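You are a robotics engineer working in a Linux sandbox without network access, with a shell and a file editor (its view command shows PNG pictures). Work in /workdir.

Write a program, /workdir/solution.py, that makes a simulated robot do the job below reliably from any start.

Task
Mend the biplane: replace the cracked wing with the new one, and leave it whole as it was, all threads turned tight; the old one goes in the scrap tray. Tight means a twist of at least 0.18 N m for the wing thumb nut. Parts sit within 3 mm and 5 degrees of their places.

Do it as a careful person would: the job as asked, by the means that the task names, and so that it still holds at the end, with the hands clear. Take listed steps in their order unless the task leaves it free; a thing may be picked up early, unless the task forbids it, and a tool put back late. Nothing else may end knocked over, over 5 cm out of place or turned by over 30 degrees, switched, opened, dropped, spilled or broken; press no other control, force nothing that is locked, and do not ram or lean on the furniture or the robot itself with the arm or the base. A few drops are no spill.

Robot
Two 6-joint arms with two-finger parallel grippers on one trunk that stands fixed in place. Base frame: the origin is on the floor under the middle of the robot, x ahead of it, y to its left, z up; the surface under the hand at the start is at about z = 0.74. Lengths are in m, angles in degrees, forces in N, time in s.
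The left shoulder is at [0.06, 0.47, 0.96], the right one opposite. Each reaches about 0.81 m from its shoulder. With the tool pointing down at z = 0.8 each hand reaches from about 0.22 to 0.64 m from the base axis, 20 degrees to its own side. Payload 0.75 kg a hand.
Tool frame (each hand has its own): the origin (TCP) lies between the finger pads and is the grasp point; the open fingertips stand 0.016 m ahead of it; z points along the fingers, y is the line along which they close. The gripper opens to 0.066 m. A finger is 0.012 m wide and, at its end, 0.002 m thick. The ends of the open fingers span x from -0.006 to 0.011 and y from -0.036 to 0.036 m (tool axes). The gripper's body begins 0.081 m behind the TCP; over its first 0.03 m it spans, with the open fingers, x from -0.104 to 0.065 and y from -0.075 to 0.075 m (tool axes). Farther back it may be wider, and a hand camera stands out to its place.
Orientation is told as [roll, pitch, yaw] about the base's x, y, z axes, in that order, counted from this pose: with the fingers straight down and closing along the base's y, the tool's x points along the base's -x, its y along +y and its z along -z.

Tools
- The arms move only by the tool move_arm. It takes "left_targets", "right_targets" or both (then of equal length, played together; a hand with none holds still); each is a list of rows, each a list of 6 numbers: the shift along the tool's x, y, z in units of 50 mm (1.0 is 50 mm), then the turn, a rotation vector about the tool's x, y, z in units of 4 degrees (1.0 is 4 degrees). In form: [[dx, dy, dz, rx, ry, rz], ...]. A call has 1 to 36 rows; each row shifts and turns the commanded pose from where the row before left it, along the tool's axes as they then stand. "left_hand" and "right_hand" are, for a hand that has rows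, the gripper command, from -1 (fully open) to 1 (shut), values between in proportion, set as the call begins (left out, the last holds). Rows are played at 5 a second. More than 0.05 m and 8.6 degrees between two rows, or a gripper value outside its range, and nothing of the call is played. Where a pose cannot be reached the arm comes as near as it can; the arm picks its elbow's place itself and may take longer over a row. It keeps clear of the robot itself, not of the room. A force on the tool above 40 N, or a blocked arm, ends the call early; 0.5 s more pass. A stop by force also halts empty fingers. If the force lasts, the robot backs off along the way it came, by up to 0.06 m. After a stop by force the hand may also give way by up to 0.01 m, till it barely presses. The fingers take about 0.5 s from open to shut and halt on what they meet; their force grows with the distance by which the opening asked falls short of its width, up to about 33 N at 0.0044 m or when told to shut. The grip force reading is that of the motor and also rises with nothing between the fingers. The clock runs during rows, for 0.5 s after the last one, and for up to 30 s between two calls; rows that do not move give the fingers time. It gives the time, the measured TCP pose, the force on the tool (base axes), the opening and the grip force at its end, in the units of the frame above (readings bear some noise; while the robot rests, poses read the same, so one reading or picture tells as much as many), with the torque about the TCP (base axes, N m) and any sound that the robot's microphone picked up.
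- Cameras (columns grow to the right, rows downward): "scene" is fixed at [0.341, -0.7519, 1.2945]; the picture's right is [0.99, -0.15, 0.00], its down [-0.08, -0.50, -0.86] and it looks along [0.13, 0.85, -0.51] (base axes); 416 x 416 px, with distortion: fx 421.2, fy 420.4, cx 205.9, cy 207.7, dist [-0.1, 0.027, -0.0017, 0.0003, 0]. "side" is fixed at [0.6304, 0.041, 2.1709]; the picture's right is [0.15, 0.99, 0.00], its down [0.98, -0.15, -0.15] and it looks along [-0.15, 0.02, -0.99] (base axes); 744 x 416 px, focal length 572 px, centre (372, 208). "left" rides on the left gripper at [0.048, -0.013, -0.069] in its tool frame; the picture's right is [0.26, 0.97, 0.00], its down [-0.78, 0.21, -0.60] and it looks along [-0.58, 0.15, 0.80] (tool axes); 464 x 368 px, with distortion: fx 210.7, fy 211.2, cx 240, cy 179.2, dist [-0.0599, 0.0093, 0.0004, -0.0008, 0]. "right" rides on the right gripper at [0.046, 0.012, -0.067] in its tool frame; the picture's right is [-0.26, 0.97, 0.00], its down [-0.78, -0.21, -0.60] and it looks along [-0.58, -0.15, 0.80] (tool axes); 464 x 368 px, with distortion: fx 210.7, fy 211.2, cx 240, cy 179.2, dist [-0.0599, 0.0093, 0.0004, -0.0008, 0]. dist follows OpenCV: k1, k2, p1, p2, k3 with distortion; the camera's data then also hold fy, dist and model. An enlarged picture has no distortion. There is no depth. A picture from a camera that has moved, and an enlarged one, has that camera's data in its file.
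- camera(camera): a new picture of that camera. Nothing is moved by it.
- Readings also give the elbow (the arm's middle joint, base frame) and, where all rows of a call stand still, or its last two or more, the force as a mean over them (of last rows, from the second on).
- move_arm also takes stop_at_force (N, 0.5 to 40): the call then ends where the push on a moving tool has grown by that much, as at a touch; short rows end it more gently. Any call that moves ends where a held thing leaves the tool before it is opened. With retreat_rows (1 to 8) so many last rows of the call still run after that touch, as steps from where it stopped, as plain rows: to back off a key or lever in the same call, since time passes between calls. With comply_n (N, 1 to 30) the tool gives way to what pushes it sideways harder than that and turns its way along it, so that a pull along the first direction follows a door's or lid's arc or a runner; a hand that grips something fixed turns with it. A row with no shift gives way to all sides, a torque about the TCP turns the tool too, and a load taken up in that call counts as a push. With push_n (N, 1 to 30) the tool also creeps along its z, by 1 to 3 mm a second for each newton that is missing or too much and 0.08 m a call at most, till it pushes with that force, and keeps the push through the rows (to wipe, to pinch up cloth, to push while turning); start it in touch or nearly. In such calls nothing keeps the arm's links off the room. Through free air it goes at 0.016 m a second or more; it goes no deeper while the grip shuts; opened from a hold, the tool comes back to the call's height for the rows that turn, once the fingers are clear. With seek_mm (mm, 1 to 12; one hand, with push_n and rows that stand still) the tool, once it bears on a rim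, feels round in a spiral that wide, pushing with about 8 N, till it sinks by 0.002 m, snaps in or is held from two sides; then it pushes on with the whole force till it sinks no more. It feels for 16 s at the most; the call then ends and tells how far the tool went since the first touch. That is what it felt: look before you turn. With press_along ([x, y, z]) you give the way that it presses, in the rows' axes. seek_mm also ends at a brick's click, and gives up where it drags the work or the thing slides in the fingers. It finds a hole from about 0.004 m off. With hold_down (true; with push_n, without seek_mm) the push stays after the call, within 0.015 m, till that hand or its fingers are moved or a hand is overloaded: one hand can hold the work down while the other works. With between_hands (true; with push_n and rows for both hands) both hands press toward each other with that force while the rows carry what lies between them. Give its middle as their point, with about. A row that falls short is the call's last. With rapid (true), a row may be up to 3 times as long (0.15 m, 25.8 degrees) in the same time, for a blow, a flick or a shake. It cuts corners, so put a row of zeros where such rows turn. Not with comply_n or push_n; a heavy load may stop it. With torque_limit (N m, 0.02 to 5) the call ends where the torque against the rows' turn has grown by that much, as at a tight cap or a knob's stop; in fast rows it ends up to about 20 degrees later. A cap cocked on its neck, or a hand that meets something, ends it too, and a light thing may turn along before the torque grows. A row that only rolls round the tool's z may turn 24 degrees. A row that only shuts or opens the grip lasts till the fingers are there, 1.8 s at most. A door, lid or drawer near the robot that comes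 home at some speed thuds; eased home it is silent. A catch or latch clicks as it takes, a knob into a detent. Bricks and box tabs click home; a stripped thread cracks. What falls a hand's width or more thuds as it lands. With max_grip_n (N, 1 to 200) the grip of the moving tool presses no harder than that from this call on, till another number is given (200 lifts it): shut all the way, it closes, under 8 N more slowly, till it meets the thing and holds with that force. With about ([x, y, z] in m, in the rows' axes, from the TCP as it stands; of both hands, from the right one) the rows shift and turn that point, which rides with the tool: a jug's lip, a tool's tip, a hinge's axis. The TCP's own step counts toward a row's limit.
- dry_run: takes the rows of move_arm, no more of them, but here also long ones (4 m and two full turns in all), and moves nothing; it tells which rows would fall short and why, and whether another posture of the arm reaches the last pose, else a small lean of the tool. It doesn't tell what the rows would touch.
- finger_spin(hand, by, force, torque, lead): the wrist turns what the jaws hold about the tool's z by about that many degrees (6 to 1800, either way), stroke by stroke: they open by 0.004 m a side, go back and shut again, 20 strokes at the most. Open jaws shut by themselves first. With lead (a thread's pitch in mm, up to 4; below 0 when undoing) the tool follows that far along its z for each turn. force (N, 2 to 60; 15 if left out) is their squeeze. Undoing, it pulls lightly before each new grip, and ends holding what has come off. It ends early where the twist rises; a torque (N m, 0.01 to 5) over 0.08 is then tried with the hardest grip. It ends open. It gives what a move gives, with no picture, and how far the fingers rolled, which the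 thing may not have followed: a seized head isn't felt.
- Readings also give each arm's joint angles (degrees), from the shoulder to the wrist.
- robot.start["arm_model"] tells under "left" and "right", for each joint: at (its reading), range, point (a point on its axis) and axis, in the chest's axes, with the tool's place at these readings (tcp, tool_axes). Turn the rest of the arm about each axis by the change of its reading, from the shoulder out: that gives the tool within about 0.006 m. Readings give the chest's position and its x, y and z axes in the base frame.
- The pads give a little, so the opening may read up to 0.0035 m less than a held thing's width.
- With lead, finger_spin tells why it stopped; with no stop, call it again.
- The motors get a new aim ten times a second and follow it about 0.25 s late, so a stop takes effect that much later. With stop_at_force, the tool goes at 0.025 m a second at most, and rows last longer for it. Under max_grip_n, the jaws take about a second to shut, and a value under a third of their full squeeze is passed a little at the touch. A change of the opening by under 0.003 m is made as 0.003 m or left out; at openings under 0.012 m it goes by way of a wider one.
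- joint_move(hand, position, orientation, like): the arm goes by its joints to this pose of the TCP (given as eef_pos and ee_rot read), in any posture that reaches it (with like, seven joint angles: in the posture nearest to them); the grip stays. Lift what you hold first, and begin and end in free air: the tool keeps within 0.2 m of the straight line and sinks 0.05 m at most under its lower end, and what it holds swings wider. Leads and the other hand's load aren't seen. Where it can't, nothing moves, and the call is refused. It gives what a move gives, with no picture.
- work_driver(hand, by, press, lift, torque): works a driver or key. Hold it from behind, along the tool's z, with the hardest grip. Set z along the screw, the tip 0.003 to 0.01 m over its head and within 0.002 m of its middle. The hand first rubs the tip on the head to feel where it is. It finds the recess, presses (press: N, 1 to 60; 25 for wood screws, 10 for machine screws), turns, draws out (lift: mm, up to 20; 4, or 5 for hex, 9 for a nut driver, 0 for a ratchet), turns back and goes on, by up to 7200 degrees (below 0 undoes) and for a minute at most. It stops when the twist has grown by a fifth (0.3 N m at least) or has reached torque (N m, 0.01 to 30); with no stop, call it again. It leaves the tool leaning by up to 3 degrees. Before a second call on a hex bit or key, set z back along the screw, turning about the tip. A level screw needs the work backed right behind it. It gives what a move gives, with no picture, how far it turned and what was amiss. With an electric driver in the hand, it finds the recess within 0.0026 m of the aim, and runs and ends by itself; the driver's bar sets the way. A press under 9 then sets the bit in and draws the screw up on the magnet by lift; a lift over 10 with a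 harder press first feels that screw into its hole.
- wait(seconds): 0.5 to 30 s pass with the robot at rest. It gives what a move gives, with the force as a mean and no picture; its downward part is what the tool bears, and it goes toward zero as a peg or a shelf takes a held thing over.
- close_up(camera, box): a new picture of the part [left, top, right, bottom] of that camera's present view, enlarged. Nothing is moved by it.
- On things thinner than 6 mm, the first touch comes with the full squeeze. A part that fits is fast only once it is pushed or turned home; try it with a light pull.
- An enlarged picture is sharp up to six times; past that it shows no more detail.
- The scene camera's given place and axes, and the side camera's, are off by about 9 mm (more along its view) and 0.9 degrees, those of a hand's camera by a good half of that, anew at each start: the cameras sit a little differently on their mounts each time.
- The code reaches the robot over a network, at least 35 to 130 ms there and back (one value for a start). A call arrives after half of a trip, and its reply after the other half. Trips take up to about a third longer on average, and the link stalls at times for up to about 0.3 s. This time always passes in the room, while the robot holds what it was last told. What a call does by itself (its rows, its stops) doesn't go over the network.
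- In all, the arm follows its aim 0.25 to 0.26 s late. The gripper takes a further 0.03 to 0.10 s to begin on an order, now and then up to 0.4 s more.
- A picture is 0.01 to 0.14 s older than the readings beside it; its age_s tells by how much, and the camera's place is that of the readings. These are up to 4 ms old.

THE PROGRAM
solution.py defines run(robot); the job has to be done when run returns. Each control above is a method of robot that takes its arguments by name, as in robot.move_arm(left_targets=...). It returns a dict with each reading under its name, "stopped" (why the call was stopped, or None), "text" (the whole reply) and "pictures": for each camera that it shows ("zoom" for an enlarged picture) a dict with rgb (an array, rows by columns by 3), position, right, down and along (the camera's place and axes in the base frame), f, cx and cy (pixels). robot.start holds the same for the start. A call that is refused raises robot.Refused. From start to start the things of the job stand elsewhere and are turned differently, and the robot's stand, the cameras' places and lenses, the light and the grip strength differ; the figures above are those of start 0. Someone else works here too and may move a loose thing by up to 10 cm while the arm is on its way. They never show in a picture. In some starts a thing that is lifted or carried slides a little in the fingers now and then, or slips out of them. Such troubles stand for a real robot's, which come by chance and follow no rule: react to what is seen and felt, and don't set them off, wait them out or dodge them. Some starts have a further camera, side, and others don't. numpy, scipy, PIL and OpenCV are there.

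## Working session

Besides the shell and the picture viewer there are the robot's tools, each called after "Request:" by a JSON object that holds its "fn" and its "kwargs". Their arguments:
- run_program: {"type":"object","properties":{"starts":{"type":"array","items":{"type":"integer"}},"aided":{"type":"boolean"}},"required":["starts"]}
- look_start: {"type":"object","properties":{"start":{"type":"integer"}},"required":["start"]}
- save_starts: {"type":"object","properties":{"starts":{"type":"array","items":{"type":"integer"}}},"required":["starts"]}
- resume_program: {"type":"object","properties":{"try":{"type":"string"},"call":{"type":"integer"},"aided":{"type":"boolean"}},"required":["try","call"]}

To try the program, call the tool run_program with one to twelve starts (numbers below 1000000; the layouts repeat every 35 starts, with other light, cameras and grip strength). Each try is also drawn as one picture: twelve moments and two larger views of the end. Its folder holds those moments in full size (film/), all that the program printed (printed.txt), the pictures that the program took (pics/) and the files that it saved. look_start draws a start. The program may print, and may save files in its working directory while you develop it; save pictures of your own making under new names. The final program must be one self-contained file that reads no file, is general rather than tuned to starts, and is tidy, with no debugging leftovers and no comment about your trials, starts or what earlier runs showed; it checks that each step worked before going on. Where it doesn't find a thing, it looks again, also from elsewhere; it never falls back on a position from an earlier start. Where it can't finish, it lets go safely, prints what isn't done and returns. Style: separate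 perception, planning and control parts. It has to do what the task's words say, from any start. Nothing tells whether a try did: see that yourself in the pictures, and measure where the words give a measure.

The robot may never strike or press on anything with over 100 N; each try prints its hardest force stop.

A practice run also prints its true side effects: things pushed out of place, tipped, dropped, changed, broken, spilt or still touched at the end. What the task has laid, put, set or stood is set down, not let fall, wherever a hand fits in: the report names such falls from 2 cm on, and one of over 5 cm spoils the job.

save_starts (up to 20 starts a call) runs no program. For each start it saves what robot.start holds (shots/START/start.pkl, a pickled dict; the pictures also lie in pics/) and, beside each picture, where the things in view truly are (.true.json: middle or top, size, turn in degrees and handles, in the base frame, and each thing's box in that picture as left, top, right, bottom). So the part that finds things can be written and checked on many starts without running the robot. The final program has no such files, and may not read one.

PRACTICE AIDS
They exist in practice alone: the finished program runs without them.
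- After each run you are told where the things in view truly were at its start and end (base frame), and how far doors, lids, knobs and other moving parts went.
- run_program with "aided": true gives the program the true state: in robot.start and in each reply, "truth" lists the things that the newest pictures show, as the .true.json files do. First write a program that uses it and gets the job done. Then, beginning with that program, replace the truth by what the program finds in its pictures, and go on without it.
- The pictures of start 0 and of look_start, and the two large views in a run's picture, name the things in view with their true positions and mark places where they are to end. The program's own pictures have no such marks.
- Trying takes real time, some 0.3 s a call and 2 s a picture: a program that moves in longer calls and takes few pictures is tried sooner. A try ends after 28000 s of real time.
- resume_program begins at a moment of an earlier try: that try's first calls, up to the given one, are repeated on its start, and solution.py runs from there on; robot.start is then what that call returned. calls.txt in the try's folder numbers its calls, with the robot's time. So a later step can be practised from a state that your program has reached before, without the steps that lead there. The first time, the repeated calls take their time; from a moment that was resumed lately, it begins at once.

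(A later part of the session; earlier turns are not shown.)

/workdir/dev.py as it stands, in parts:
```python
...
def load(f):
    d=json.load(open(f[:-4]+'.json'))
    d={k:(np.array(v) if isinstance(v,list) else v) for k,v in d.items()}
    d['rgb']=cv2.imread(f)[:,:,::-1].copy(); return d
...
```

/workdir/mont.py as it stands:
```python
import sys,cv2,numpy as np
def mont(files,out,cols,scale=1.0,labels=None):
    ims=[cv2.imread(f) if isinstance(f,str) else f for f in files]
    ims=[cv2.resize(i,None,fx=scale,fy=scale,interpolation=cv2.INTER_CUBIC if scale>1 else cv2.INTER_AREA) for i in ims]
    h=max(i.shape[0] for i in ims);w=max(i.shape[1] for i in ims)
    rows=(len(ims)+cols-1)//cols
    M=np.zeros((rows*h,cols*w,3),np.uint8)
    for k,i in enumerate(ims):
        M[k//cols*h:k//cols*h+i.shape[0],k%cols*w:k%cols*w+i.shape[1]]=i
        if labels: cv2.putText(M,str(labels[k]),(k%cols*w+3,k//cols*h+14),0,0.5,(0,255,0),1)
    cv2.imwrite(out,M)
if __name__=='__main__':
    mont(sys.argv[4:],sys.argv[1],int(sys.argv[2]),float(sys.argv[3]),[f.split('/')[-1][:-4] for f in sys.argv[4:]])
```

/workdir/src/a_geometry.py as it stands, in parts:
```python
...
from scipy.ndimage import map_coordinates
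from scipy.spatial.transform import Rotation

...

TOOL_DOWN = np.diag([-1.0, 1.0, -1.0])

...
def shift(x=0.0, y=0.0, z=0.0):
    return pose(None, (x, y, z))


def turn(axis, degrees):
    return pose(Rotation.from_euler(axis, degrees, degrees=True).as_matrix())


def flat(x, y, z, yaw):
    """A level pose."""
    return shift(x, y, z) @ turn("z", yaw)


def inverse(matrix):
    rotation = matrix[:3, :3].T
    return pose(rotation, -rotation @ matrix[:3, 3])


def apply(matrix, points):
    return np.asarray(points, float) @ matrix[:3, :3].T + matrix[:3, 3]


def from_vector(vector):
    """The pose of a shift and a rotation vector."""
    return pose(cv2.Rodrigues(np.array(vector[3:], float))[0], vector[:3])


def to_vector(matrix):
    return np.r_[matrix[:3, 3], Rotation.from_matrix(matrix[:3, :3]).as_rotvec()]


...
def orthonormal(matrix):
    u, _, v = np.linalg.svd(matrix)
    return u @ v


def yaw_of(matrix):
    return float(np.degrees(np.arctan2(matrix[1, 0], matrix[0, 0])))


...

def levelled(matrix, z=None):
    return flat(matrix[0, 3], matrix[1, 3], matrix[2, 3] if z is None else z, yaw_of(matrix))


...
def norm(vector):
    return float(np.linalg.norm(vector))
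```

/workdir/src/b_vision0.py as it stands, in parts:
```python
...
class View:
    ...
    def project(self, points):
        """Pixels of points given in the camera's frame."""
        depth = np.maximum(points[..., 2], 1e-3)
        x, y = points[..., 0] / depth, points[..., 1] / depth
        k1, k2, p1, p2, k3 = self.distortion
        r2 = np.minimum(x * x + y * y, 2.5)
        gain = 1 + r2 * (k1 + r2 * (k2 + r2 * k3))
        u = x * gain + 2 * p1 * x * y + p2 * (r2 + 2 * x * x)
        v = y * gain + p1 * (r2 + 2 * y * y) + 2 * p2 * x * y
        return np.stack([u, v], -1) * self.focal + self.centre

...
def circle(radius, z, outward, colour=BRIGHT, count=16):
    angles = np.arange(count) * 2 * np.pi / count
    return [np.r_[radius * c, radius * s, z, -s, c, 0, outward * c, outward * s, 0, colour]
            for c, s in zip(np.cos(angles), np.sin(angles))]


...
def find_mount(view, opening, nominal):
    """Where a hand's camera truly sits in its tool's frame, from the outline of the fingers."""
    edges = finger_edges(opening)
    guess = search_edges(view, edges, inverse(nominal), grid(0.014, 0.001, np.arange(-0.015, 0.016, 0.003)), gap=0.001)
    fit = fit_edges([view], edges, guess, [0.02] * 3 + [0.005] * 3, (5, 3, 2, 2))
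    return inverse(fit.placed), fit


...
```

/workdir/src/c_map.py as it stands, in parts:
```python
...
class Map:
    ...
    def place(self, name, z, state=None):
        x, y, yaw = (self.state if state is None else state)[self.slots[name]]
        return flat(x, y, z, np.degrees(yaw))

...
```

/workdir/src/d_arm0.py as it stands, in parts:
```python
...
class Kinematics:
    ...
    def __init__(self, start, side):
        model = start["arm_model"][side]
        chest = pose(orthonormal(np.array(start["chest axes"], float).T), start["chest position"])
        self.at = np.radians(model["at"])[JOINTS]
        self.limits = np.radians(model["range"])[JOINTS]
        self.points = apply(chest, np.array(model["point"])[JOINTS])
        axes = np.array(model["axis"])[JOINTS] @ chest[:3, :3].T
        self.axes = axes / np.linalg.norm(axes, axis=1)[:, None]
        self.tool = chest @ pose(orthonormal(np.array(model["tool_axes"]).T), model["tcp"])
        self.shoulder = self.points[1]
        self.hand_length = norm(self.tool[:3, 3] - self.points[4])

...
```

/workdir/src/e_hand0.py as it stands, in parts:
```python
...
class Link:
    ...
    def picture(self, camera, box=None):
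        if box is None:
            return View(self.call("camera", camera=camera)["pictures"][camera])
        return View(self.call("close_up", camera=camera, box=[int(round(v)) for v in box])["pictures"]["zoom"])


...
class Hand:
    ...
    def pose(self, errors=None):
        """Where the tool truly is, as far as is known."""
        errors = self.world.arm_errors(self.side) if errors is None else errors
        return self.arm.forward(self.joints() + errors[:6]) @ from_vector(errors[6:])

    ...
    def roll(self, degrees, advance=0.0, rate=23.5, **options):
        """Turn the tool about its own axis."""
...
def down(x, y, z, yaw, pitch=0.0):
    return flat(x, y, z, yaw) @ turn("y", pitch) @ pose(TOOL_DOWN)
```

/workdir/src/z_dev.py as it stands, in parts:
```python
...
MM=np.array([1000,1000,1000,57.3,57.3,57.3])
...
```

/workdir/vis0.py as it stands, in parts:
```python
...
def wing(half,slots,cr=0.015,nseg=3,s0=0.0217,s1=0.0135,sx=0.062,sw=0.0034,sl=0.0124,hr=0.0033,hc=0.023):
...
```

View /workdir/tmp/m.png

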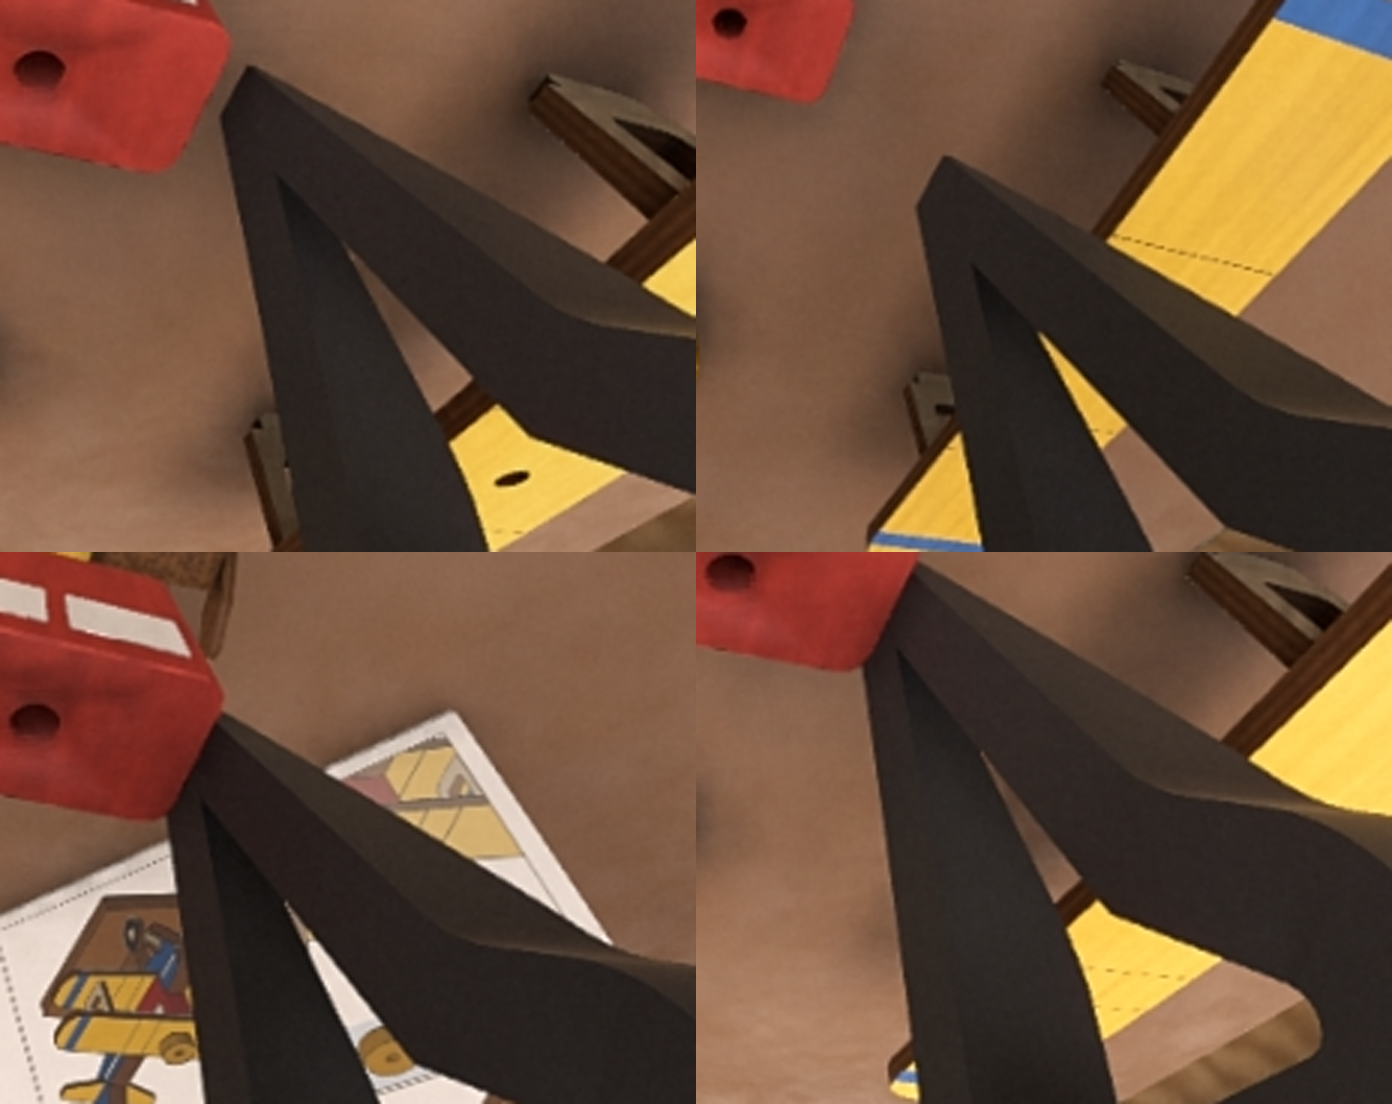

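```bash
cd /workdir && cat > t14.py <<'E'
import json,glob,numpy as np,pickle
def things(i):
    T={}
    for f in glob.glob(f'shots/{i}/pics/*.true.json'):
        for t in json.load(open(f))['things']:
            if 'centre' in t: T[t['name']]=t
    return T
if __name__=='__main__':
  names=set()
  for i in range(35):
    T=things(i);names|=set(T)
    st=pickle.load(open(f'shots/{i}/start.pkl','rb'))
    S=np.array([.06,.47]);u=T['upper wing'];p=np.array(u['centre'][:2]);n=T.get('new wing');L=[t for k,t in T.items() if 'leaf' in k or 'sheet' in k or 'card' in k]
    s=f"{i:2d} stud {p} yaw {u['yaw']:5.0f} d {np.linalg.norm(p-S):.3f}"
    if n:
        q=np.array(n['centre'][:2]);r=q-S;s+=f" new {q} d {np.linalg.norm(r):.3f} ang {(n['yaw']-np.degrees(np.arctan2(r[1],r[0]))+90)%180-90:4.0f}"
    for l in L[:1]:
        a=np.radians(l['yaw']);R=np.array([[np.cos(a),np.sin(a)],[-np.sin(a),np.cos(a)]])
        f=lambda p:np.linalg.norm(np.maximum(abs(R@(p-l['centre'][:2]))-np.array(l['size'][:2])/2,0))
        s+=f" leaf {l['centre'][:2]} {l['yaw']:4.0f} gap {f(p):.3f} {f(q) if n else 0:.3f}"
    t=T.get('scrap tray');s+=f" tray {t['centre'][:2] if t else ''} z0 {T['biplane fuselage']['foot_top_z'][0]} L{np.round(st['left_eef_pos'],2)} R{np.round(st['right_eef_pos'],2)}"
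    print(s)
  print(names)
E
python3 t14.py
```

```text
 0 stud [0.473 0.152] yaw   140 d 0.521 new [0.472 0.361] d 0.426 ang  -57 tray [0.55, -0.2] z0 0.74 L[0.38 0.31 1.03] R[ 0.35 -0.03  1.01]
 1 stud [0.419 0.028] yaw  -114 d 0.569 new [0.411 0.241] d 0.419 ang  -83 tray [0.5, -0.3] z0 0.74 L[0.26 0.12 1.08] R[ 0.33 -0.12  0.99]
 2 stud [0.371 0.02 ] yaw  -131 d 0.547 new [0.482 0.268] d 0.468 ang  -57 leaf [0.748, -0.031]  -80 gap 0.266 0.173 tray [0.5, -0.35] z0 0.74 L[0.38 0.17 0.99] R[ 0.32 -0.16  1.03]
 3 stud [0.566 0.166] yaw   128 d 0.590 new [0.588 0.382] d 0.535 ang  -79 tray [0.55, -0.2] z0 0.74 L[0.34 0.25 1.09] R[ 0.35 -0.04  0.99]
 4 stud [0.377 0.125] yaw  -166 d 0.469 new [0.424 0.362] d 0.380 ang  -62 tray [0.5, -0.25] z0 0.74 L[0.29 0.2  1.11] R[ 0.29 -0.02  1.05]
 5 stud [0.407 0.03 ] yaw   175 d 0.560 new [0.638 0.277] d 0.609 ang  -43 tray [0.55, -0.3] z0 0.74 L[0.33 0.14 1.01] R[ 0.32 -0.15  1.04]
 6 stud [0.466 0.167] yaw   166 d 0.507 new [0.477 0.364] d 0.430 ang  -76 leaf [0.743, 0.019]  -87 gap 0.172 0.212 tray [0.5, -0.2] z0 0.74 L[0.31 0.28 1.08] R[ 0.35 -0.01  0.99]
 7 stud [0.373 0.24 ] yaw  -178 d 0.388 new [0.606 0.336] d 0.562 ang  -55 leaf [0.722, -0.035]  -76 gap 0.225 0.178 tray [0.5, -0.2] z0 0.74 L[0.42 0.39 1.07] R[ 0.35 -0.01  0.99]
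 8 stud [0.362 0.155] yaw  -160 d 0.436 new [0.477 0.371] d 0.429 ang  -48 tray [0.5, -0.15] z0 0.74 L[0.31 0.32 1.11] R[ 0.35 -0.01  0.99]
 9 stud [0.491 0.097] yaw   179 d 0.570 new [0.524 0.29 ] d 0.498 ang  -89 tray [0.5, -0.25] z0 0.74 L[0.36 0.21 1.04] R[ 0.34 -0.08  1.02]
10 stud [0.368 0.106] yaw  -178 d 0.477 new [0.471 0.311] d 0.441 ang   83 tray [0.5, -0.25] z0 0.74 L[0.31 0.17 1.07] R[ 0.35 -0.05  1.01]
11 stud [0.499 0.137] yaw   127 d 0.551 new [0.363 0.363] d 0.321 ang  -36 leaf [0.748, 0.121]  -91 gap 0.153 0.294 tray [0.45, -0.15] z0 0.74 L[0.35 0.23 1.02] R[ 0.35 -0.04  1.01]
12 stud [0.439 0.156] yaw  -143 d 0.492 new [0.326 0.412] d 0.272 ang  -40 leaf [0.691, 0.067]  -87 gap 0.150 0.293 tray [0.45, -0.15] z0 0.74 L[0.36 0.3  1.07] R[ 0.35 -0.05  0.99]
13 stud [0.435 0.176] yaw   122 d 0.477 new [0.463 0.431] d 0.405 ang  -54 leaf [0.709, 0.219]  -93 gap 0.175 0.160 tray [0.5, -0.15] z0 0.74 L[0.32 0.27 1.11] R[ 0.35 -0.    0.99]
14 stud [0.394 0.25 ] yaw   173 d 0.400 new [0.612 0.298] d 0.578 ang  -84 tray [0.5, -0.25] z0 0.74 L[0.34 0.32 1.03] R[0.29 0.02 0.99]
15 stud [0.455 0.171] yaw  -170 d 0.495 new [0.39  0.402] d 0.337 ang  -80 leaf [0.76, 0.025]  -89 gap 0.206 0.318 tray [0.5, -0.2] z0 0.74 L[0.41 0.43 1.01] R[ 0.35 -0.03  0.99]
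16 stud [0.439 0.102] yaw   175 d 0.528 new [0.503 0.344] d 0.461 ang  -63 tray [0.5, -0.25] z0 0.74 L[0.35 0.28 1.03] R[ 0.35 -0.06  0.99]
17 stud [ 0.408 -0.002] yaw  -143 d 0.586 new [0.491 0.239] d 0.489 ang  -32 leaf [0.738, 0.058]  -78 gap 0.239 0.109 tray [0.5, -0.3] z0 0.74 L[0.37 0.19 1.02] R[ 0.32 -0.16  1.09]
18 stud [0.388 0.057] yaw  -150 d 0.527 new [0.467 0.3  ] d 0.441 ang  -32 tray [0.5, -0.25] z0 0.74 L[0.32 0.15 1.02] R[ 0.34 -0.09  1.01]
19 stud [0.393 0.055] yaw  -172 d 0.532 new [0.391 0.318] d 0.364 ang  -60 tray [0.5, -0.25] z0 0.74 L[0.38 0.17 0.99] R[ 0.34 -0.08  1.01]
20 stud [0.513 0.098] yaw   165 d 0.586 new [0.387 0.359] d 0.345 ang  -87 tray [0.5, -0.25] z0 0.74 L[0.34 0.25 1.09] R[ 0.33 -0.11  0.99]
21 stud [0.4   0.137] yaw   176 d 0.476 new [0.49  0.397] d 0.436 ang  -46 leaf [0.709, 0.218]  -85 gap 0.218 0.106 tray [0.55, -0.2] z0 0.74 L[0.33 0.3  1.07] R[ 0.35 -0.03  0.99]
22 stud [0.4   0.089] yaw   151 d 0.511 new [0.396 0.314] d 0.370 ang  -53 leaf [0.657, 0.141]  -95 gap 0.155 0.179 tray [0.5, -0.25] z0 0.74 L[0.31 0.17 1.06] R[ 0.28 -0.08  1.06]
23 stud [0.406 0.047] yaw   177 d 0.546 new [0.445 0.268] d 0.435 ang   87 leaf [0.739, -0.055]  -91 gap 0.238 0.230 tray [0.5, -0.3] z0 0.74 L[0.3  0.19 1.11] R[ 0.33 -0.12  1.01]
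24 stud [0.402 0.025] yaw   172 d 0.561 new [0.407 0.283] d 0.394 ang  -50 leaf [0.706, -0.038]  -84 gap 0.199 0.218 tray [0.5, -0.3] z0 0.74 L[0.26 0.13 1.07] R[ 0.33 -0.11  1.01]
25 stud [0.421 0.168] yaw   178 d 0.471 new [0.446 0.378] d 0.397 ang  -66 leaf [0.661, 0.193]  -86 gap 0.145 0.105 tray [0.45, -0.2] z0 0.74 L[0.44 0.32 1.03] R[ 0.35 -0.05  1.03]
26 stud [0.393 0.044] yaw   143 d 0.541 new [0.51  0.256] d 0.498 ang  -42 tray [0.5, -0.25] z0 0.74 L[0.35 0.23 1.05] R[ 0.27 -0.09  1.07]
27 stud [0.427 0.01 ] yaw  -154 d 0.588 new [0.337 0.234] d 0.364 ang  -86 leaf [0.704, -0.123]  -81 gap 0.156 0.290 tray [0.45, -0.3] z0 0.74 L[0.33 0.14 0.99] R[ 0.31 -0.17  1.05]
28 stud [0.378 0.024] yaw  -151 d 0.548 new [0.307 0.31 ] d 0.294 ang  -64 leaf [0.643, 0.026]  -86 gap 0.168 0.239 tray [0.4, -0.3] z0 0.74 L[0.33 0.13 1.05] R[ 0.34 -0.1   0.99]
29 stud [0.442 0.098] yaw  -144 d 0.533 new [0.48  0.346] d 0.438 ang  -78 tray [0.55, -0.25] z0 0.74 L[0.35 0.23 1.08] R[ 0.27 -0.09  1.05]
30 stud [ 0.443 -0.051] yaw  -166 d 0.647 new [0.563 0.216] d 0.563 ang  -67 tray [0.6, -0.35] z0 0.74 L[0.28 0.08 1.07] R[ 0.44 -0.31  1.03]
31 stud [0.375 0.209] yaw  -178 d 0.409 new [0.523 0.346] d 0.479 ang  -86 leaf [0.711, 0.161]  -84 gap 0.233 0.071 tray [0.5, -0.2] z0 0.74 L[0.31 0.37 1.02] R[ 0.35 -0.    0.99]
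32 stud [0.454 0.07 ] yaw  -178 d 0.561 new [0.434 0.258] d 0.430 ang  -85 leaf [0.707, -0.066]  -86 gap 0.146 0.202 tray [0.45, -0.3] z0 0.74 L[0.3  0.18 1.09] R[ 0.33 -0.13  1.05]
33 stud [0.412 0.054] yaw   179 d 0.545 new [0.567 0.212] d 0.569 ang  -53 tray [0.55, -0.3] z0 0.74 L[0.33 0.14 1.04] R[ 0.32 -0.14  1.04]
34 stud [0.456 0.029] yaw   137 d 0.593 new [0.412 0.252] d 0.414 ang  -41 leaf [0.722, 0.02]  -84 gap 0.167 0.195 tray [0.45, -0.3] z0 0.74 L[0.36 0.2  1.01] R[ 0.33 -0.13  0.99]
{'upper wing', 'biplane fuselage', 'wing rest', 'scrap tray', 'red cabin block', 'new wing', 'wing thumb nut', 'leaflet', 'cracked wing'}
```

```bash
cd /workdir && mkdir -p old && cp -r src old/src1 && cp an.py old/an1.py && rm src/b_vision0.py src/d_arm0.py src/e_hand0.py && 
sed -i 's/^from scipy.spatial.transform import Rotation/from scipy.spatial import ConvexHull\nfrom scipy.spatial.transform import Rotation/' src/a_geometry.py &&
python3 - <<'E'
s=open('/workdir/src/a_geometry.py').read()
s=s.replace('''def inverse(matrix):''','''def down(x, y, z, yaw, lean=0.0):
    """A pose of the tool that points down, leaning about the line along which the fingers close."""
    return flat(x, y, z, yaw) @ turn("y", lean) @ pose(TOOL_DOWN)


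def inverse(matrix):''')
s=s.replace('''def levelled(matrix, z=None):
    return flat(matrix[0, 3], matrix[1, 3], matrix[2, 3] if z is None else z, yaw_of(matrix))
''','''def at_height(matrix, z):
    return shift(z=z - matrix[2, 3]) @ matrix


def bearing(vector):
    return float(np.degrees(np.arctan2(vector[1], vector[0])))
''')
s=s.replace("    return float(np.degrees(np.arctan2(matrix[1, 0], matrix[0, 0])))","    return bearing(matrix[:2, 0])")
s=s.replace("TOOL_DOWN = np.diag","MM = 0.001\nTOOL_DOWN = np.diag")
open('/workdir/src/a_geometry.py','w').write(s)
E
cat > src/b_kit.py <<'E'
# =============================================================================
# The kit: shapes of the things, in millimetres. A part's origin is the middle
# of the hole in its top face, with x along the wings' span and y to the tail.
# =============================================================================

TABLE = 0.74

# Weights of red, green and blue under which an edge shows best.
BRIGHT, WARM, GREY = (0.3, 0.7, 0.0), (1.0, 0.0, 0.0), (0.45, 0.35, 0.2)
YELLOW, RED, BLUE = (0.4, 0.4, -0.8), (0.7, -0.9, 0.2), (-0.6, 0.0, 0.6)
SILVER, ORANGE = (-0.3, 0.0, 1.0), (1.0, -0.5, -0.5)


def segment(a, b, side, colour=BRIGHT, step=2.0, trim=0.8):
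    """Samples of a straight edge: point, tangent, the side on which the colour is stronger, the colour."""
    a, b = np.array(a, float), np.array(b, float)
    length = norm(b - a)
    tangent = (b - a) / length
    count = max(1, round((length - 2 * trim) / step))
    along = trim + (np.arange(count) + 0.5) / count * (length - 2 * trim)
    side = np.array(side, float) - tangent * (tangent @ side)
    return [np.r_[(a + tangent * d) * MM, tangent, side / norm(side), colour] for d in along]


def arc(radius, z, degrees, outward, upward, colour):
    """Samples of a level circle about the origin."""
    return [np.r_[radius * c * MM, radius * s * MM, z * MM, -s, c, 0, outward * c, outward * s, upward, colour]
            for c, s in zip(np.cos(np.radians(degrees)), np.sin(np.radians(degrees)))]


def hole_edges(colour):
    return arc(3.3, 0, np.arange(0, 360, 20), 1, 0, colour)


def rounded(half_x, half_y, radius):
    """The corners of a rounded rectangle, counter-clockwise."""
    corners = []
    for quarter, (a, b) in enumerate(((1, 1), (-1, 1), (-1, -1), (1, -1))):
        for angle in np.radians(90 * quarter + np.array([0, 30, 60, 90])):
            corners.append((a * (half_x - radius) + radius * np.cos(angle), b * (half_y - radius) + radius * np.sin(angle)))
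    return np.array(corners)


def block(x, y, z):
    """The corners, in metres, of a box with these three ranges."""
    return np.array([(a, b, c) for a in x for b in y for c in z]) * MM


class Shape:
    """What a thing looks like: its edges, the convex solids that it fills, and a patch of its colour."""

    symmetry = 180.0

    def __init__(self, outline, paint, solids):
        self.outline, self.paint, self.solids = outline * MM, paint, solids
        self.patch_height = 0.0


class Wing(Shape):
    def __init__(self, half_span, slotted, sound_to=np.inf):
        solids = [block((-half_span, half_span), (-23, 23), (-6, 0))]
        if not slotted:
            solids += [block((x - 3, x + 3), (-12, 12), (-48, -6)) for x in (-62, 62)]
        super().__init__(rounded(half_span, 23, 15), "yellow", solids)
        edges = hole_edges(BRIGHT)
        for a in (1, -1):
            for b in (1, -1):
                edges += segment((0, b * 23, 0), (a * (half_span - 22), b * 23, 0), (0, -b, 0), step=3)
                middle = np.array([a * (half_span - 15), b * 8, 0])
                tip = [middle + 15 * np.array([a * np.cos(t), b * np.sin(t), 0]) for t in np.radians([0, 30, 60])]
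                for p, q in zip(tip, tip[1:]):
                    edges += segment(p, q, middle - p)
                if slotted:
                    edges += segment((a * (62 + b * 3.4), -12.4, 0), (a * (62 + b * 3.4), 12.4, 0), (a * b, 0, 0))
                    edges += segment((a * 58.6, b * 12.4, 0), (a * 65.4, b * 12.4, 0), (0, b, 0))
            edges += segment((a * half_span, -8, 0), (a * half_span, 8, 0), (-a, 0, 0))
            for inset, side in ((21.7, -a), (13.5, a)):
                x = a * (half_span - inset)
                edges += segment((x, -20.5, 0), (x, 20.5, 0), (side, 0, 0), WARM)
        self.samples = np.array([edge for edge in edges if edge[0] < sound_to * MM])
        if np.isfinite(sound_to):
            self.symmetry = 360.0

    def edges(self, eye):
        return self.samples


class Prism(Shape):
    """An upright convex body of one colour, known by its silhouette."""

    def __init__(self, outline, height, paint, colour, holed, symmetry=180.0, step=1.5):
        super().__init__(outline, paint, [np.array([(x, y, z) for x, y in outline for z in (0, -height)]) * MM])
        self.symmetry = symmetry
        self.hole = hole_edges(colour) if holed else []
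        self.sides = []
        for a, b in zip(outline, np.roll(outline, -1, 0)):
            inward = np.array([a[1] - b[1], b[0] - a[0], 0])
            top, foot = (segment((*a, z), (*b, z), inward, colour, step, 0.4) for z in (0, -height))
            corner = segment((*a, 0), (*a, -height), (*-a, 0), colour, 2 * step, 1.5)
            self.sides.append((np.r_[a, 0] * MM, inward, top, foot, corner))

    def edges(self, eye):
        facing = [inward @ (eye - point) < 0 for point, inward, *_ in self.sides]
        edges = list(self.hole)
        for k, (_, _, top, foot, corner) in enumerate(self.sides):
            edges += (foot if facing[k] else top) + (corner if facing[k] != facing[k - 1] else [])
        return np.array(edges)


class Fuselage(Shape):
    """The origin is at the foot of the stud, on the floor of the notch that takes the lower wing."""

    symmetry = 360.0

    def __init__(self):
        tailplane = np.array([(43, 112), (43, 127), (-43, 127), (-43, 112), (-9, 100), (9, 100)])
        super().__init__(tailplane, "yellow", [block((-9, 9), (-56, -23.5), (-10, 21.8)), block((-9, 9), (23.5, 98), (-10, 21.8)),
                                               block((-9, 9), (105, 132), (10, 50)), block((-3, 3), (-3, 3), (0, 59))])
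        self.patch_height = 17.6 * MM
        self.flanks = {}
        for s in (1, -1):
            x, tops = s * 8.9, ((-50, -26), (26, 92))
            near, far = segment((x, -21, 0), (x, 21, 0), (0, 0, -1), BLUE), []
            for front, back in tops:
                near += segment((x, front, 21.8), (x, back, 21.8), (s, 0, -1), BLUE)
                far += segment((x, front, 21.8), (x, back, 21.8), (s, 0, 0), GREY, step=4)
            for y in (-23.5, 23.5):
                near += segment((x, y, 3), (x, y, 20), (0, y, 0), BLUE, step=1.5)
            tail = segment((s * 24, 127.2, 17.6), (s * 38, 127.2, 17.6), (0, -1, 0), YELLOW, step=1.5)
            tail += segment((s * 16, 102.7, 17.6), (s * 37, 110.5, 17.6), (0, 1, 0), YELLOW)
            tail += segment((s * 43.5, 113, 17.6), (s * 43.5, 121, 17.6), (-s, 0, 0), YELLOW)
            self.flanks[s] = near, far, tail

    def edges(self, eye):
        edges = []
        for s, (near, far, tail) in self.flanks.items():
            edges += tail + (near if s * eye[0] > 20 * MM else far if s * eye[0] < 9 * MM else [])
        toward, fan = bearing(eye), np.linspace(-75, 75, 9)
        edges += arc(3, 49, toward + fan, -1, 0, SILVER) + arc(3, 57.8, toward + 180 + fan, -1, 0, SILVER)
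        for angle in np.radians([toward - 90, toward + 90]):
            rim = 3 * np.array([np.cos(angle), np.sin(angle), 0])
            edges += segment(rim + (0, 0, 49), rim + (0, 0, 57), -rim, SILVER, step=1.0)
        return np.array(edges)


class Fingers:
    """The fingers at an opening, in the tool's frame."""

    LINES = (((8.52, 2.51, 15.0), (13.19, 12.45, -8.0), (1, 0.3, 0.3), 2.0),
             ((8.0, 0.05, 16.06), (-1.0, -0.1, 15.9), (0, -1, 0.3), 1.0),
             ((-2.47, 0.19, 13.0), (-21.63, 5.55, -40.0), (-0.5, -1, 0.3), 3.0))
    CORNERS = ((8.5, 0, 16), (8.5, 2.5, 16), (-2, 0, 16), (-2, 2.5, 16), (20, 26, -40), (20, 60, -50),
               (-30, 7, -62), (-30, 60, -62), (-22, 5, -40))

    def __init__(self, opening):
        self.samples, self.solids = [], []
        gap = np.array([0, opening / MM / 2, 0])
        for mirror in np.array([(1, 1, 1), (1, -1, 1)]):
            self.solids.append((self.CORNERS + gap) * mirror * MM)
            for a, b, side, step in self.LINES:
                self.samples += segment((a + gap) * mirror, (b + gap) * mirror, side * mirror, GREY, step, 0.5)

    def edges(self, eye):
        return np.array(self.samples)


class Thing:
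    """A thing of the job, and the height of its origin where it now lies."""

    def __init__(self, name, shape, level):
        self.name, self.shape, self.level = name, shape, level


class Part(Thing):
    """A thing that goes on the stud. Its seat is the level of its top when it is on the plane.

    It is held across `width`, with the TCP `aside` from its hole and `rise` above its top.
    """

    def __init__(self, name, shape, seat, height, bore, width, aside, rise):
        super().__init__(name, shape, TABLE + seat * MM)
        self.seat = self.level
        self.height, self.bore, self.width, self.aside, self.rise = np.array([height, bore, width, aside, rise]) * MM


STUD_TIP, NOTCH_FLOOR, FUSELAGE_TOP = TABLE + 0.117, TABLE + 0.058, TABLE + 0.080
REST_TOP, TRAY_RIM, TRAY_FLOOR = TABLE + 0.014, TABLE + 0.022, TABLE + 0.004


class Kit:
    def __init__(self):
        corners = np.radians(np.arange(15, 360, 30))
        knob = Prism(14 * np.c_[np.cos(corners), np.sin(corners)], 13, "yellow", YELLOW, True, symmetry=30.0)
        self.plane = Thing("biplane", Fuselage(), NOTCH_FLOOR)
        self.tray = Thing("scrap tray", Prism(rounded(135, 60, 14), 1, "orange", ORANGE, False, step=6), TRAY_RIM)
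        self.old_wing = Part("cracked wing", Wing(100, True, sound_to=38), 64, 6, 6, 46, 28, 7)
        self.new_wing = Part("new wing", Wing(100, True), 64, 6, 6, 46, 28, 7)
        self.cabin = Part("cabin", Prism(rounded(12, 22.5, 4), 36, "red", RED, True), 100, 36, 36, 45, 3, 1)
        self.upper_wing = Part("upper wing", Wing(112, False), 106, 48, 6, 46, 24, 6)
        self.nut = Part("thumb nut", knob, 119, 13, 13, 27, 0, 6.5)
        self.new_wing.level = REST_TOP + self.new_wing.height
        self.stack = [self.old_wing, self.cabin, self.upper_wing, self.nut]


E
cat > src/c_vision.py <<'E'
# =============================================================================
# Perception: pictures, and fitting a shape's edges to them
# =============================================================================

PIXEL_NOISE = 0.7
NUDGES = [from_vector(1e-6 * row) for row in np.eye(6)]


class View:
    """One picture with its lens model, and the solids that hide parts of the scene in it."""

    def __init__(self, picture):
        self.rgb = np.asarray(picture["rgb"], np.float32)
        self.height, self.width = self.rgb.shape[:2]
        self.focal = np.array([picture["f"], picture.get("fy", picture["f"])], float)
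        self.centre = np.array([picture["cx"], picture["cy"]], float) - 0.5
        self.distortion = np.array(picture.get("dist", np.zeros(5)), float)
        axes = np.array([picture["right"], picture["down"], picture["along"]], float).T
        self.given = pose(orthonormal(axes), picture["position"])
        self.screens = []
        self._blurred = {}

    def project(self, points):
        """Pixels of points given in the camera's frame."""
        depth = np.maximum(points[..., 2], 1e-3)
        x, y = points[..., 0] / depth, points[..., 1] / depth
        k1, k2, p1, p2, k3 = self.distortion
        r2 = np.minimum(x * x + y * y, 2.5)
        gain = 1 + r2 * (k1 + r2 * (k2 + r2 * k3))
        u = x * gain + 2 * p1 * x * y + p2 * (r2 + 2 * x * x)
        v = y * gain + p1 * (r2 + 2 * y * y) + 2 * p2 * x * y
        return np.stack([u, v], -1) * self.focal + self.centre

    def blurred(self, sigma):
        if sigma not in self._blurred:
            self._blurred[sigma] = cv2.GaussianBlur(self.rgb, (0, 0), sigma)
        return self._blurred[sigma]

    def colours(self, pixels, sigma):
        image, where = self.blurred(sigma), [pixels[..., 1], pixels[..., 0]]
        return np.stack([map_coordinates(image[..., c], where, order=1, mode="nearest") for c in range(3)], -1)

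    def indices(self, pixels):
        return (np.clip(np.rint(pixels[..., 1]), 0, self.height - 1).astype(int),
                np.clip(np.rint(pixels[..., 0]), 0, self.width - 1).astype(int))

    def screen_off(self, solids):
        """Take these convex solids, given in the camera's frame, to hide what lies behind them."""
        self.screens = [ConvexHull(corners).equations - (0, 0, 0, 1.2 * MM) for corners in solids]

    def shows(self, points):
        pixels = self.project(points)
        shown = (pixels > 2).all(-1) & (pixels < (self.width - 3, self.height - 3)).all(-1)
        shown &= (points[..., 2] > 0.01) & (np.linalg.norm(points[..., :2], axis=-1) < 1.6 * points[..., 2])
        short_of_point = 1 - 3 * MM / np.linalg.norm(points, axis=-1)
        for faces in self.screens:
            slope = points @ faces[:, :3].T + 1e-12
            crossing = -faces[:, 3] / slope
            enters = np.where(slope < 0, crossing, 0.0).max(-1)
            leaves = np.where(slope > 0, crossing, 1.0).min(-1)
            shown &= enters >= np.minimum(leaves, short_of_point)
        return shown


def find_edges(view, edges, placed, reach, sigma):
    """Look along each sample's normal for its edge: the pixels, the normals, and which were found."""
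    points, rotation = apply(placed, edges[:, :3]), placed[:3, :3]
    pixels = view.project(points)
    tangents = view.project(points + 1e-4 * edges[:, 3:6] @ rotation.T) - pixels
    normals = np.c_[-tangents[:, 1], tangents[:, 0]]
    normals /= np.linalg.norm(normals, axis=1)[:, None] + 1e-12
    sides = view.project(points + 1e-4 * edges[:, 6:9] @ rotation.T) - pixels
    normals *= np.where((sides * normals).sum(1) < 0, -1.0, 1.0)[:, None]
    steps = np.arange(-reach - 1, reach + 1.01, 0.5)
    profile = (view.colours(pixels[:, None] + steps[:, None] * normals[:, None], sigma) * edges[:, None, 9:12]).sum(-1)
    slope, steps = profile[:, 2:] - profile[:, :-2], steps[1:-1]
    best = 1 + np.argmax(slope[:, 1:-1] * (1 - 0.3 * (steps[1:-1] / reach) ** 2), 1)
    before, peak, after = (slope[np.arange(len(best)), best + k] for k in (-1, 0, 1))
    offset = steps[best] + 0.25 * np.clip((before - after) / np.minimum(before - 2 * peak + after, -1e-6), -2, 2)
    found = (peak > 3.0 / max(sigma, 1.0)) & (peak >= before) & (peak >= after)
    return pixels + offset[:, None] * normals, normals, found


def shown_edges(view, shape, placed):
    edges = shape.edges(inverse(placed)[:3, 3])
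    return edges[view.shows(apply(placed, edges[:, :3]))]


class Fit:
    """A shape's pose in a camera's frame, and how well the picture bears it out along x and along y."""

    def __init__(self, placed, information, edges, matched):
        self.placed, self.information, self.matched = placed, information, int(matched.sum())
        groups = [abs(edges[:, 3 + axis]) < 0.7 for axis in (0, 1)]
        self.share = min(matched[group].sum() / (group.sum() + 3) for group in groups)
        self.good = self.share > 0.55 and self.matched >= 25


def fit_edges(view, shape, guess, spread, prior=None, reaches=(8, 4, 2.5, 2, 2)):
    """Move a shape, within about `spread` of `prior` in its own axes, till its edges lie on those in the view."""
    prior = guess if prior is None else prior
    stiffness = 1 / np.asarray(spread, float) ** 2
    placed = guess
    for reach in reaches:
        edges = shown_edges(view, shape, placed)
        pixels, normals, found = find_edges(view, edges, placed, reach, 1.5 if reach > 6 else 1.0 if reach > 3 else 0.7)

        def residuals(at):
            return ((view.project(apply(at, edges[:, :3])) - pixels) * normals).sum(1)

        for iteration in range(4):
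            error = residuals(placed)
            jacobian = np.stack([(residuals(placed @ nudge) - error) / 1e-6 for nudge in NUDGES], 1)
            scale = max(reach * 0.5 ** (iteration + 1), 0.35)
            weight = found / (1 + (error / scale) ** 2) ** 2 / PIXEL_NOISE ** 2
            information = jacobian.T @ (jacobian * weight[:, None])
            pull = jacobian.T @ (weight * error) + stiffness * to_vector(inverse(prior) @ placed)
            placed = placed @ from_vector(-np.linalg.solve(information + np.diag(stiffness), pull))
    return Fit(placed, information, edges, found & (abs(residuals(placed)) < 0.8))


def search_edges(view, shape, guess, shifts, yaws=(0.0,), gap=2 * MM):
    """The best of a grid of shifts and yaws of a shape, by the contrast across its edges."""
    edges = shown_edges(view, shape, guess)
    edges = edges[::max(1, len(edges) // 100)]
    size = gap * view.focal[0] / max(norm(guess[:3, 3]), 0.05)
    image = view.blurred(round(max(0.7, 0.4 * size), 1))
    best_score, best = -np.inf, guess
    for yaw in yaws:
        turned = turn("z", yaw)
        points = apply(turned, edges[:, :3])[None] + shifts[:, None]
        across = gap * apply(turned, edges[:, 6:9])
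        strong, weak = (image[view.indices(view.project(apply(guess, points + s * across)))] for s in (1, -1))
        scores = np.clip(((strong - weak) * edges[:, 9:12]).sum(-1), -30, 40).sum(1)
        k = int(np.argmax(scores))
        if scores[k] > best_score:
            best_score, best = scores[k], guess @ shift(*shifts[k]) @ turned
    return best


def grid(radius, step, heights=(0.0,)):
    line = np.arange(-round(radius / step), round(radius / step) + 1) * step
    return np.array([(x, y, z) for x in line for y in line for z in heights])


def find_mount(view, opening, nominal):
    """Where a hand's camera truly sits in its tool's frame, from the outline of the fingers."""
    fingers = Fingers(opening)
    guess = search_edges(view, fingers, inverse(nominal), grid(14 * MM, MM, np.arange(-15, 16, 3) * MM), gap=MM)
    fit = fit_edges(view, fingers, guess, [0.02] * 3 + [0.005] * 3, reaches=(5, 3, 2, 2))
    return inverse(fit.placed)


E
cat > an.py <<'E'
import pickle,sys,glob,os,numpy as np
src=''.join(open(f).read() for f in sorted(glob.glob('src/[a-y]_*.py')))
exec(compile(src,'all','exec'))
np.set_printoptions(precision=2, suppress=True, linewidth=200)
from mont import mont
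S6=np.array([1000,1000,1000,57.3,57.3,57.3])
def bgr(v): return v.rgb[...,::-1].astype(np.uint8).copy()
def draw(v,items,k=2,crop=None):
    im=cv2.resize(bgr(v),None,fx=k,fy=k,interpolation=cv2.INTER_CUBIC)
    for shape,placed,screens in items:
        if screens is not None: v.screens=screens
        E=shape.edges(inverse(placed)[:3,3]);P=apply(placed,E[:,:3]);sh=v.shows(P);px,nm,fo=find_edges(v,E,placed,2,.7);U=v.project(P)
        ok=fo&(abs(((U-px)*nm).sum(1))<.8)
        for u,s,o in zip(U,sh,ok): cv2.circle(im,(int((u[0]+.5)*k),int((u[1]+.5)*k)),1,(255,0,255) if not s else (0,255,0) if o else (0,0,255),-1)
    return im if crop is None else im[crop[1]*k:crop[3]*k,crop[0]*k:crop[2]*k]
E
sed -i 's#open(f.src/{f}.py.)#open(f"old/src1/{f}.py")#' old/an1.py; head -3 old/an1.py
cat > t15.py <<'E'
exec(open('old/an1.py').read())
d='runs/016_start0';link,W,(h,R)=ck(d,'a');V=views(d,h)
st,L=pickle.load(open(f'{d}/log.pkl','rb'))
pickle.dump(dict(mount=h.mount,P=W.place('plane',0),V={n:dict(pic=list(L[n-1][3]['pictures'].values())[0],cam=v.cam,tool=v.tool,w=v.rd['left_width'],zoom=v.zoom) for n,v in V.items()}),open('tmp/v16.pkl','wb'))
print(to_vector(inverse(V[172].given)@V[173].given))
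E
sed -i "s#open(f'src/{f}.py')#open(f'old/src1/{f}.py')#" old/an1.py; python3 t15.py; grep truth runs/016_start0/out.txt
```

```text
import pickle,sys,numpy as np
src=''.join(open(f"old/src1/{f}.py").read() for f in ('a_geometry','b_vision0','c_map','d_arm0','e_hand0'))
exec(src)
[0. 0. 0. 0. 0. 0.]
   truth [('wing thumb nut', [0.337, 0.356, 0.746], -179.0, 0), ('upper wing', [0.475, 0.152, 0.822], 141.0, 0)]
   truth [('upper wing', [0.391, 0.553, 0.764], -179.0, 0), ('red cabin block', [0.474, 0.153, 0.822], 142.0, 0)]
   truth [('cracked wing', [0.474, 0.153, 0.801], 142.0, 0), ('red cabin block', [0.333, 0.438, 0.758], -179.0, 0)]
   truth [('cracked wing', [0.473, 0.154, 0.815], 142.0, 1), ('biplane fuselage', [0.453, 0.127, 0.799], 143.0, 0)]
   truth [('cracked wing', [0.474, 0.154, 0.837], 142.0, 1), ('biplane fuselage', [0.453, 0.127, 0.799], 143.0, 0)]
   truth [('cracked wing', [0.474, 0.153, 0.868], 142.0, 1), ('biplane fuselage', [0.453, 0.127, 0.799], 143.0, 0)]
   truth [('cracked wing', [0.547, 0.525, 0.743], -169.0, 0), ('biplane fuselage', [0.453, 0.127, 0.799], 143.0, 0)]
```

```bash
cd /workdir && cat > t16.py <<'E'
from an import *
D=pickle.load(open('tmp/v16.pkl','rb'));K=Kit();M=D['mount']
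cases=[(80,K.nut,flat(.337,.356,.753,0)),(78,K.nut,flat(.337,.356,.753,0)),(74,K.nut,None),(70,K.nut,None),(133,K.cabin,flat(.333,.438,.776,0)),(135,K.cabin,flat(.333,.438,.776,0)),(125,K.cabin,None),(108,K.cabin,flat(.474,.153,.84,142)),(93,K.upper_wing,None),(152,K.old_wing,None),(176,K.plane,flat(.474,.153,.798,143)),(93,K.plane,flat(.474,.153,.798,142))]
ims=[]
for n,t,P in cases:
    d=D['V'][n];v=View(d['pic']);sol=[apply(inverse(M),s) for s in Fingers(d['w']).solids]
    if P is None: g=inverse(M)@inverse(down(0,0,0,0))@shift(-t.aside,0,-t.rise)
    else: g=inverse(d['cam'])@P
    if n==93 and t is K.plane: sol+=[apply(held,s) for s in K.upper_wing.shape.solids]
    if n==108: sol+=[apply(inverse(d['cam'])@flat(.474,.153,.798,142),s) for s in K.plane.shape.solids]
    v.screen_off(sol)
    if t is K.old_wing: g=g@turn('z',180)
    g2=search_edges(v,t.shape,g,grid(.006,.0015),np.arange(-15,15,3.) if t is K.nut else np.arange(-4,5,2.),gap=.0015)
    f=fit_edges(v,t.shape,g2,[.01]*3+[.02,.02,.1],reaches=(4,2.5,2,2))
    if t is K.upper_wing: held=f.placed
    C=np.linalg.inv(f.information+np.eye(6))
    print(n,t.name,f.matched,round(f.share,2),to_vector(inverse(g)@f.placed)*S6,'sd',np.sqrt(np.diag(C))*S6)
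    c=v.project(f.placed[:3,3]).astype(int)
    big=t.shape.outline.max()>.04
    ims.append(draw(v,[(t.shape,f.placed,None)],1) if big else draw(v,[(t.shape,f.placed,None)],3,(c[0]-77,max(c[1]-61,0),c[0]+77,max(c[1]-61,0)+122)))
mont(ims,'tmp/m.png',4)
E
time python3 t16.py
```

```text
80 thumb nut 46 0.49 [-6.83  1.28 -0.99 -0.06  0.06 -1.29] sd [0.23 0.58 1.62 3.52 3.45 3.65]
78 thumb nut 36 0.4 [-6.32  2.68 -2.35  0.19 -0.04  4.14] sd [0.32 0.54 0.48 2.82 1.85 2.88]
74 thumb nut 41 0.52 [ -1.49   0.05   0.18   0.01   0.18 -15.21] sd [0.47 0.27 0.78 1.49 1.51 2.63]
70 thumb nut 30 0.38 [ -1.8    0.     0.41  -0.14   0.13 -15.21] sd [0.41 0.3  0.76 2.66 2.76 3.91]
133 cabin 97 0.75 [-7.34  0.51 -0.77  0.1  -0.42  1.08] sd [0.15 0.08 0.16 0.33 0.26 0.28]
135 cabin 98 0.78 [-7.6   0.43 -0.57  0.26 -0.31  0.98] sd [0.19 0.11 0.39 0.48 0.31 0.35]
125 cabin 93 0.72 [-2.16  0.03 -0.68 -0.4  -0.05  0.93] sd [0.15 0.09 0.17 0.41 0.27 0.32]
108 cabin 86 0.72 [ 7.08  4.46 -0.16 -0.14  0.81 -0.06] sd [0.21 0.1  0.35 0.58 0.35 0.39]
93 upper wing 113 0.71 [ 4.92 -0.09  1.06 -0.   -0.19  0.29] sd [0.15 0.06 0.17 0.48 0.1  0.08]
152 cracked wing 141 0.73 [-3.75  0.06  1.45  0.86 -0.31  0.29] sd [0.13 0.06 0.16 0.41 0.11 0.07]
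176 biplane 119 0.81 [ 8.    4.07  0.19  0.17  0.1  -0.04] sd [0.12 0.12 0.45 0.19 0.26 0.1 ]
93 biplane 51 0.77 [ 6.07  4.76  0.16  0.05 -0.05  0.19] sd [0.73 1.02 3.17 1.38 1.83 0.34]
real	0m1.426s
user	0m1.470s
sys	0m0.145s
```

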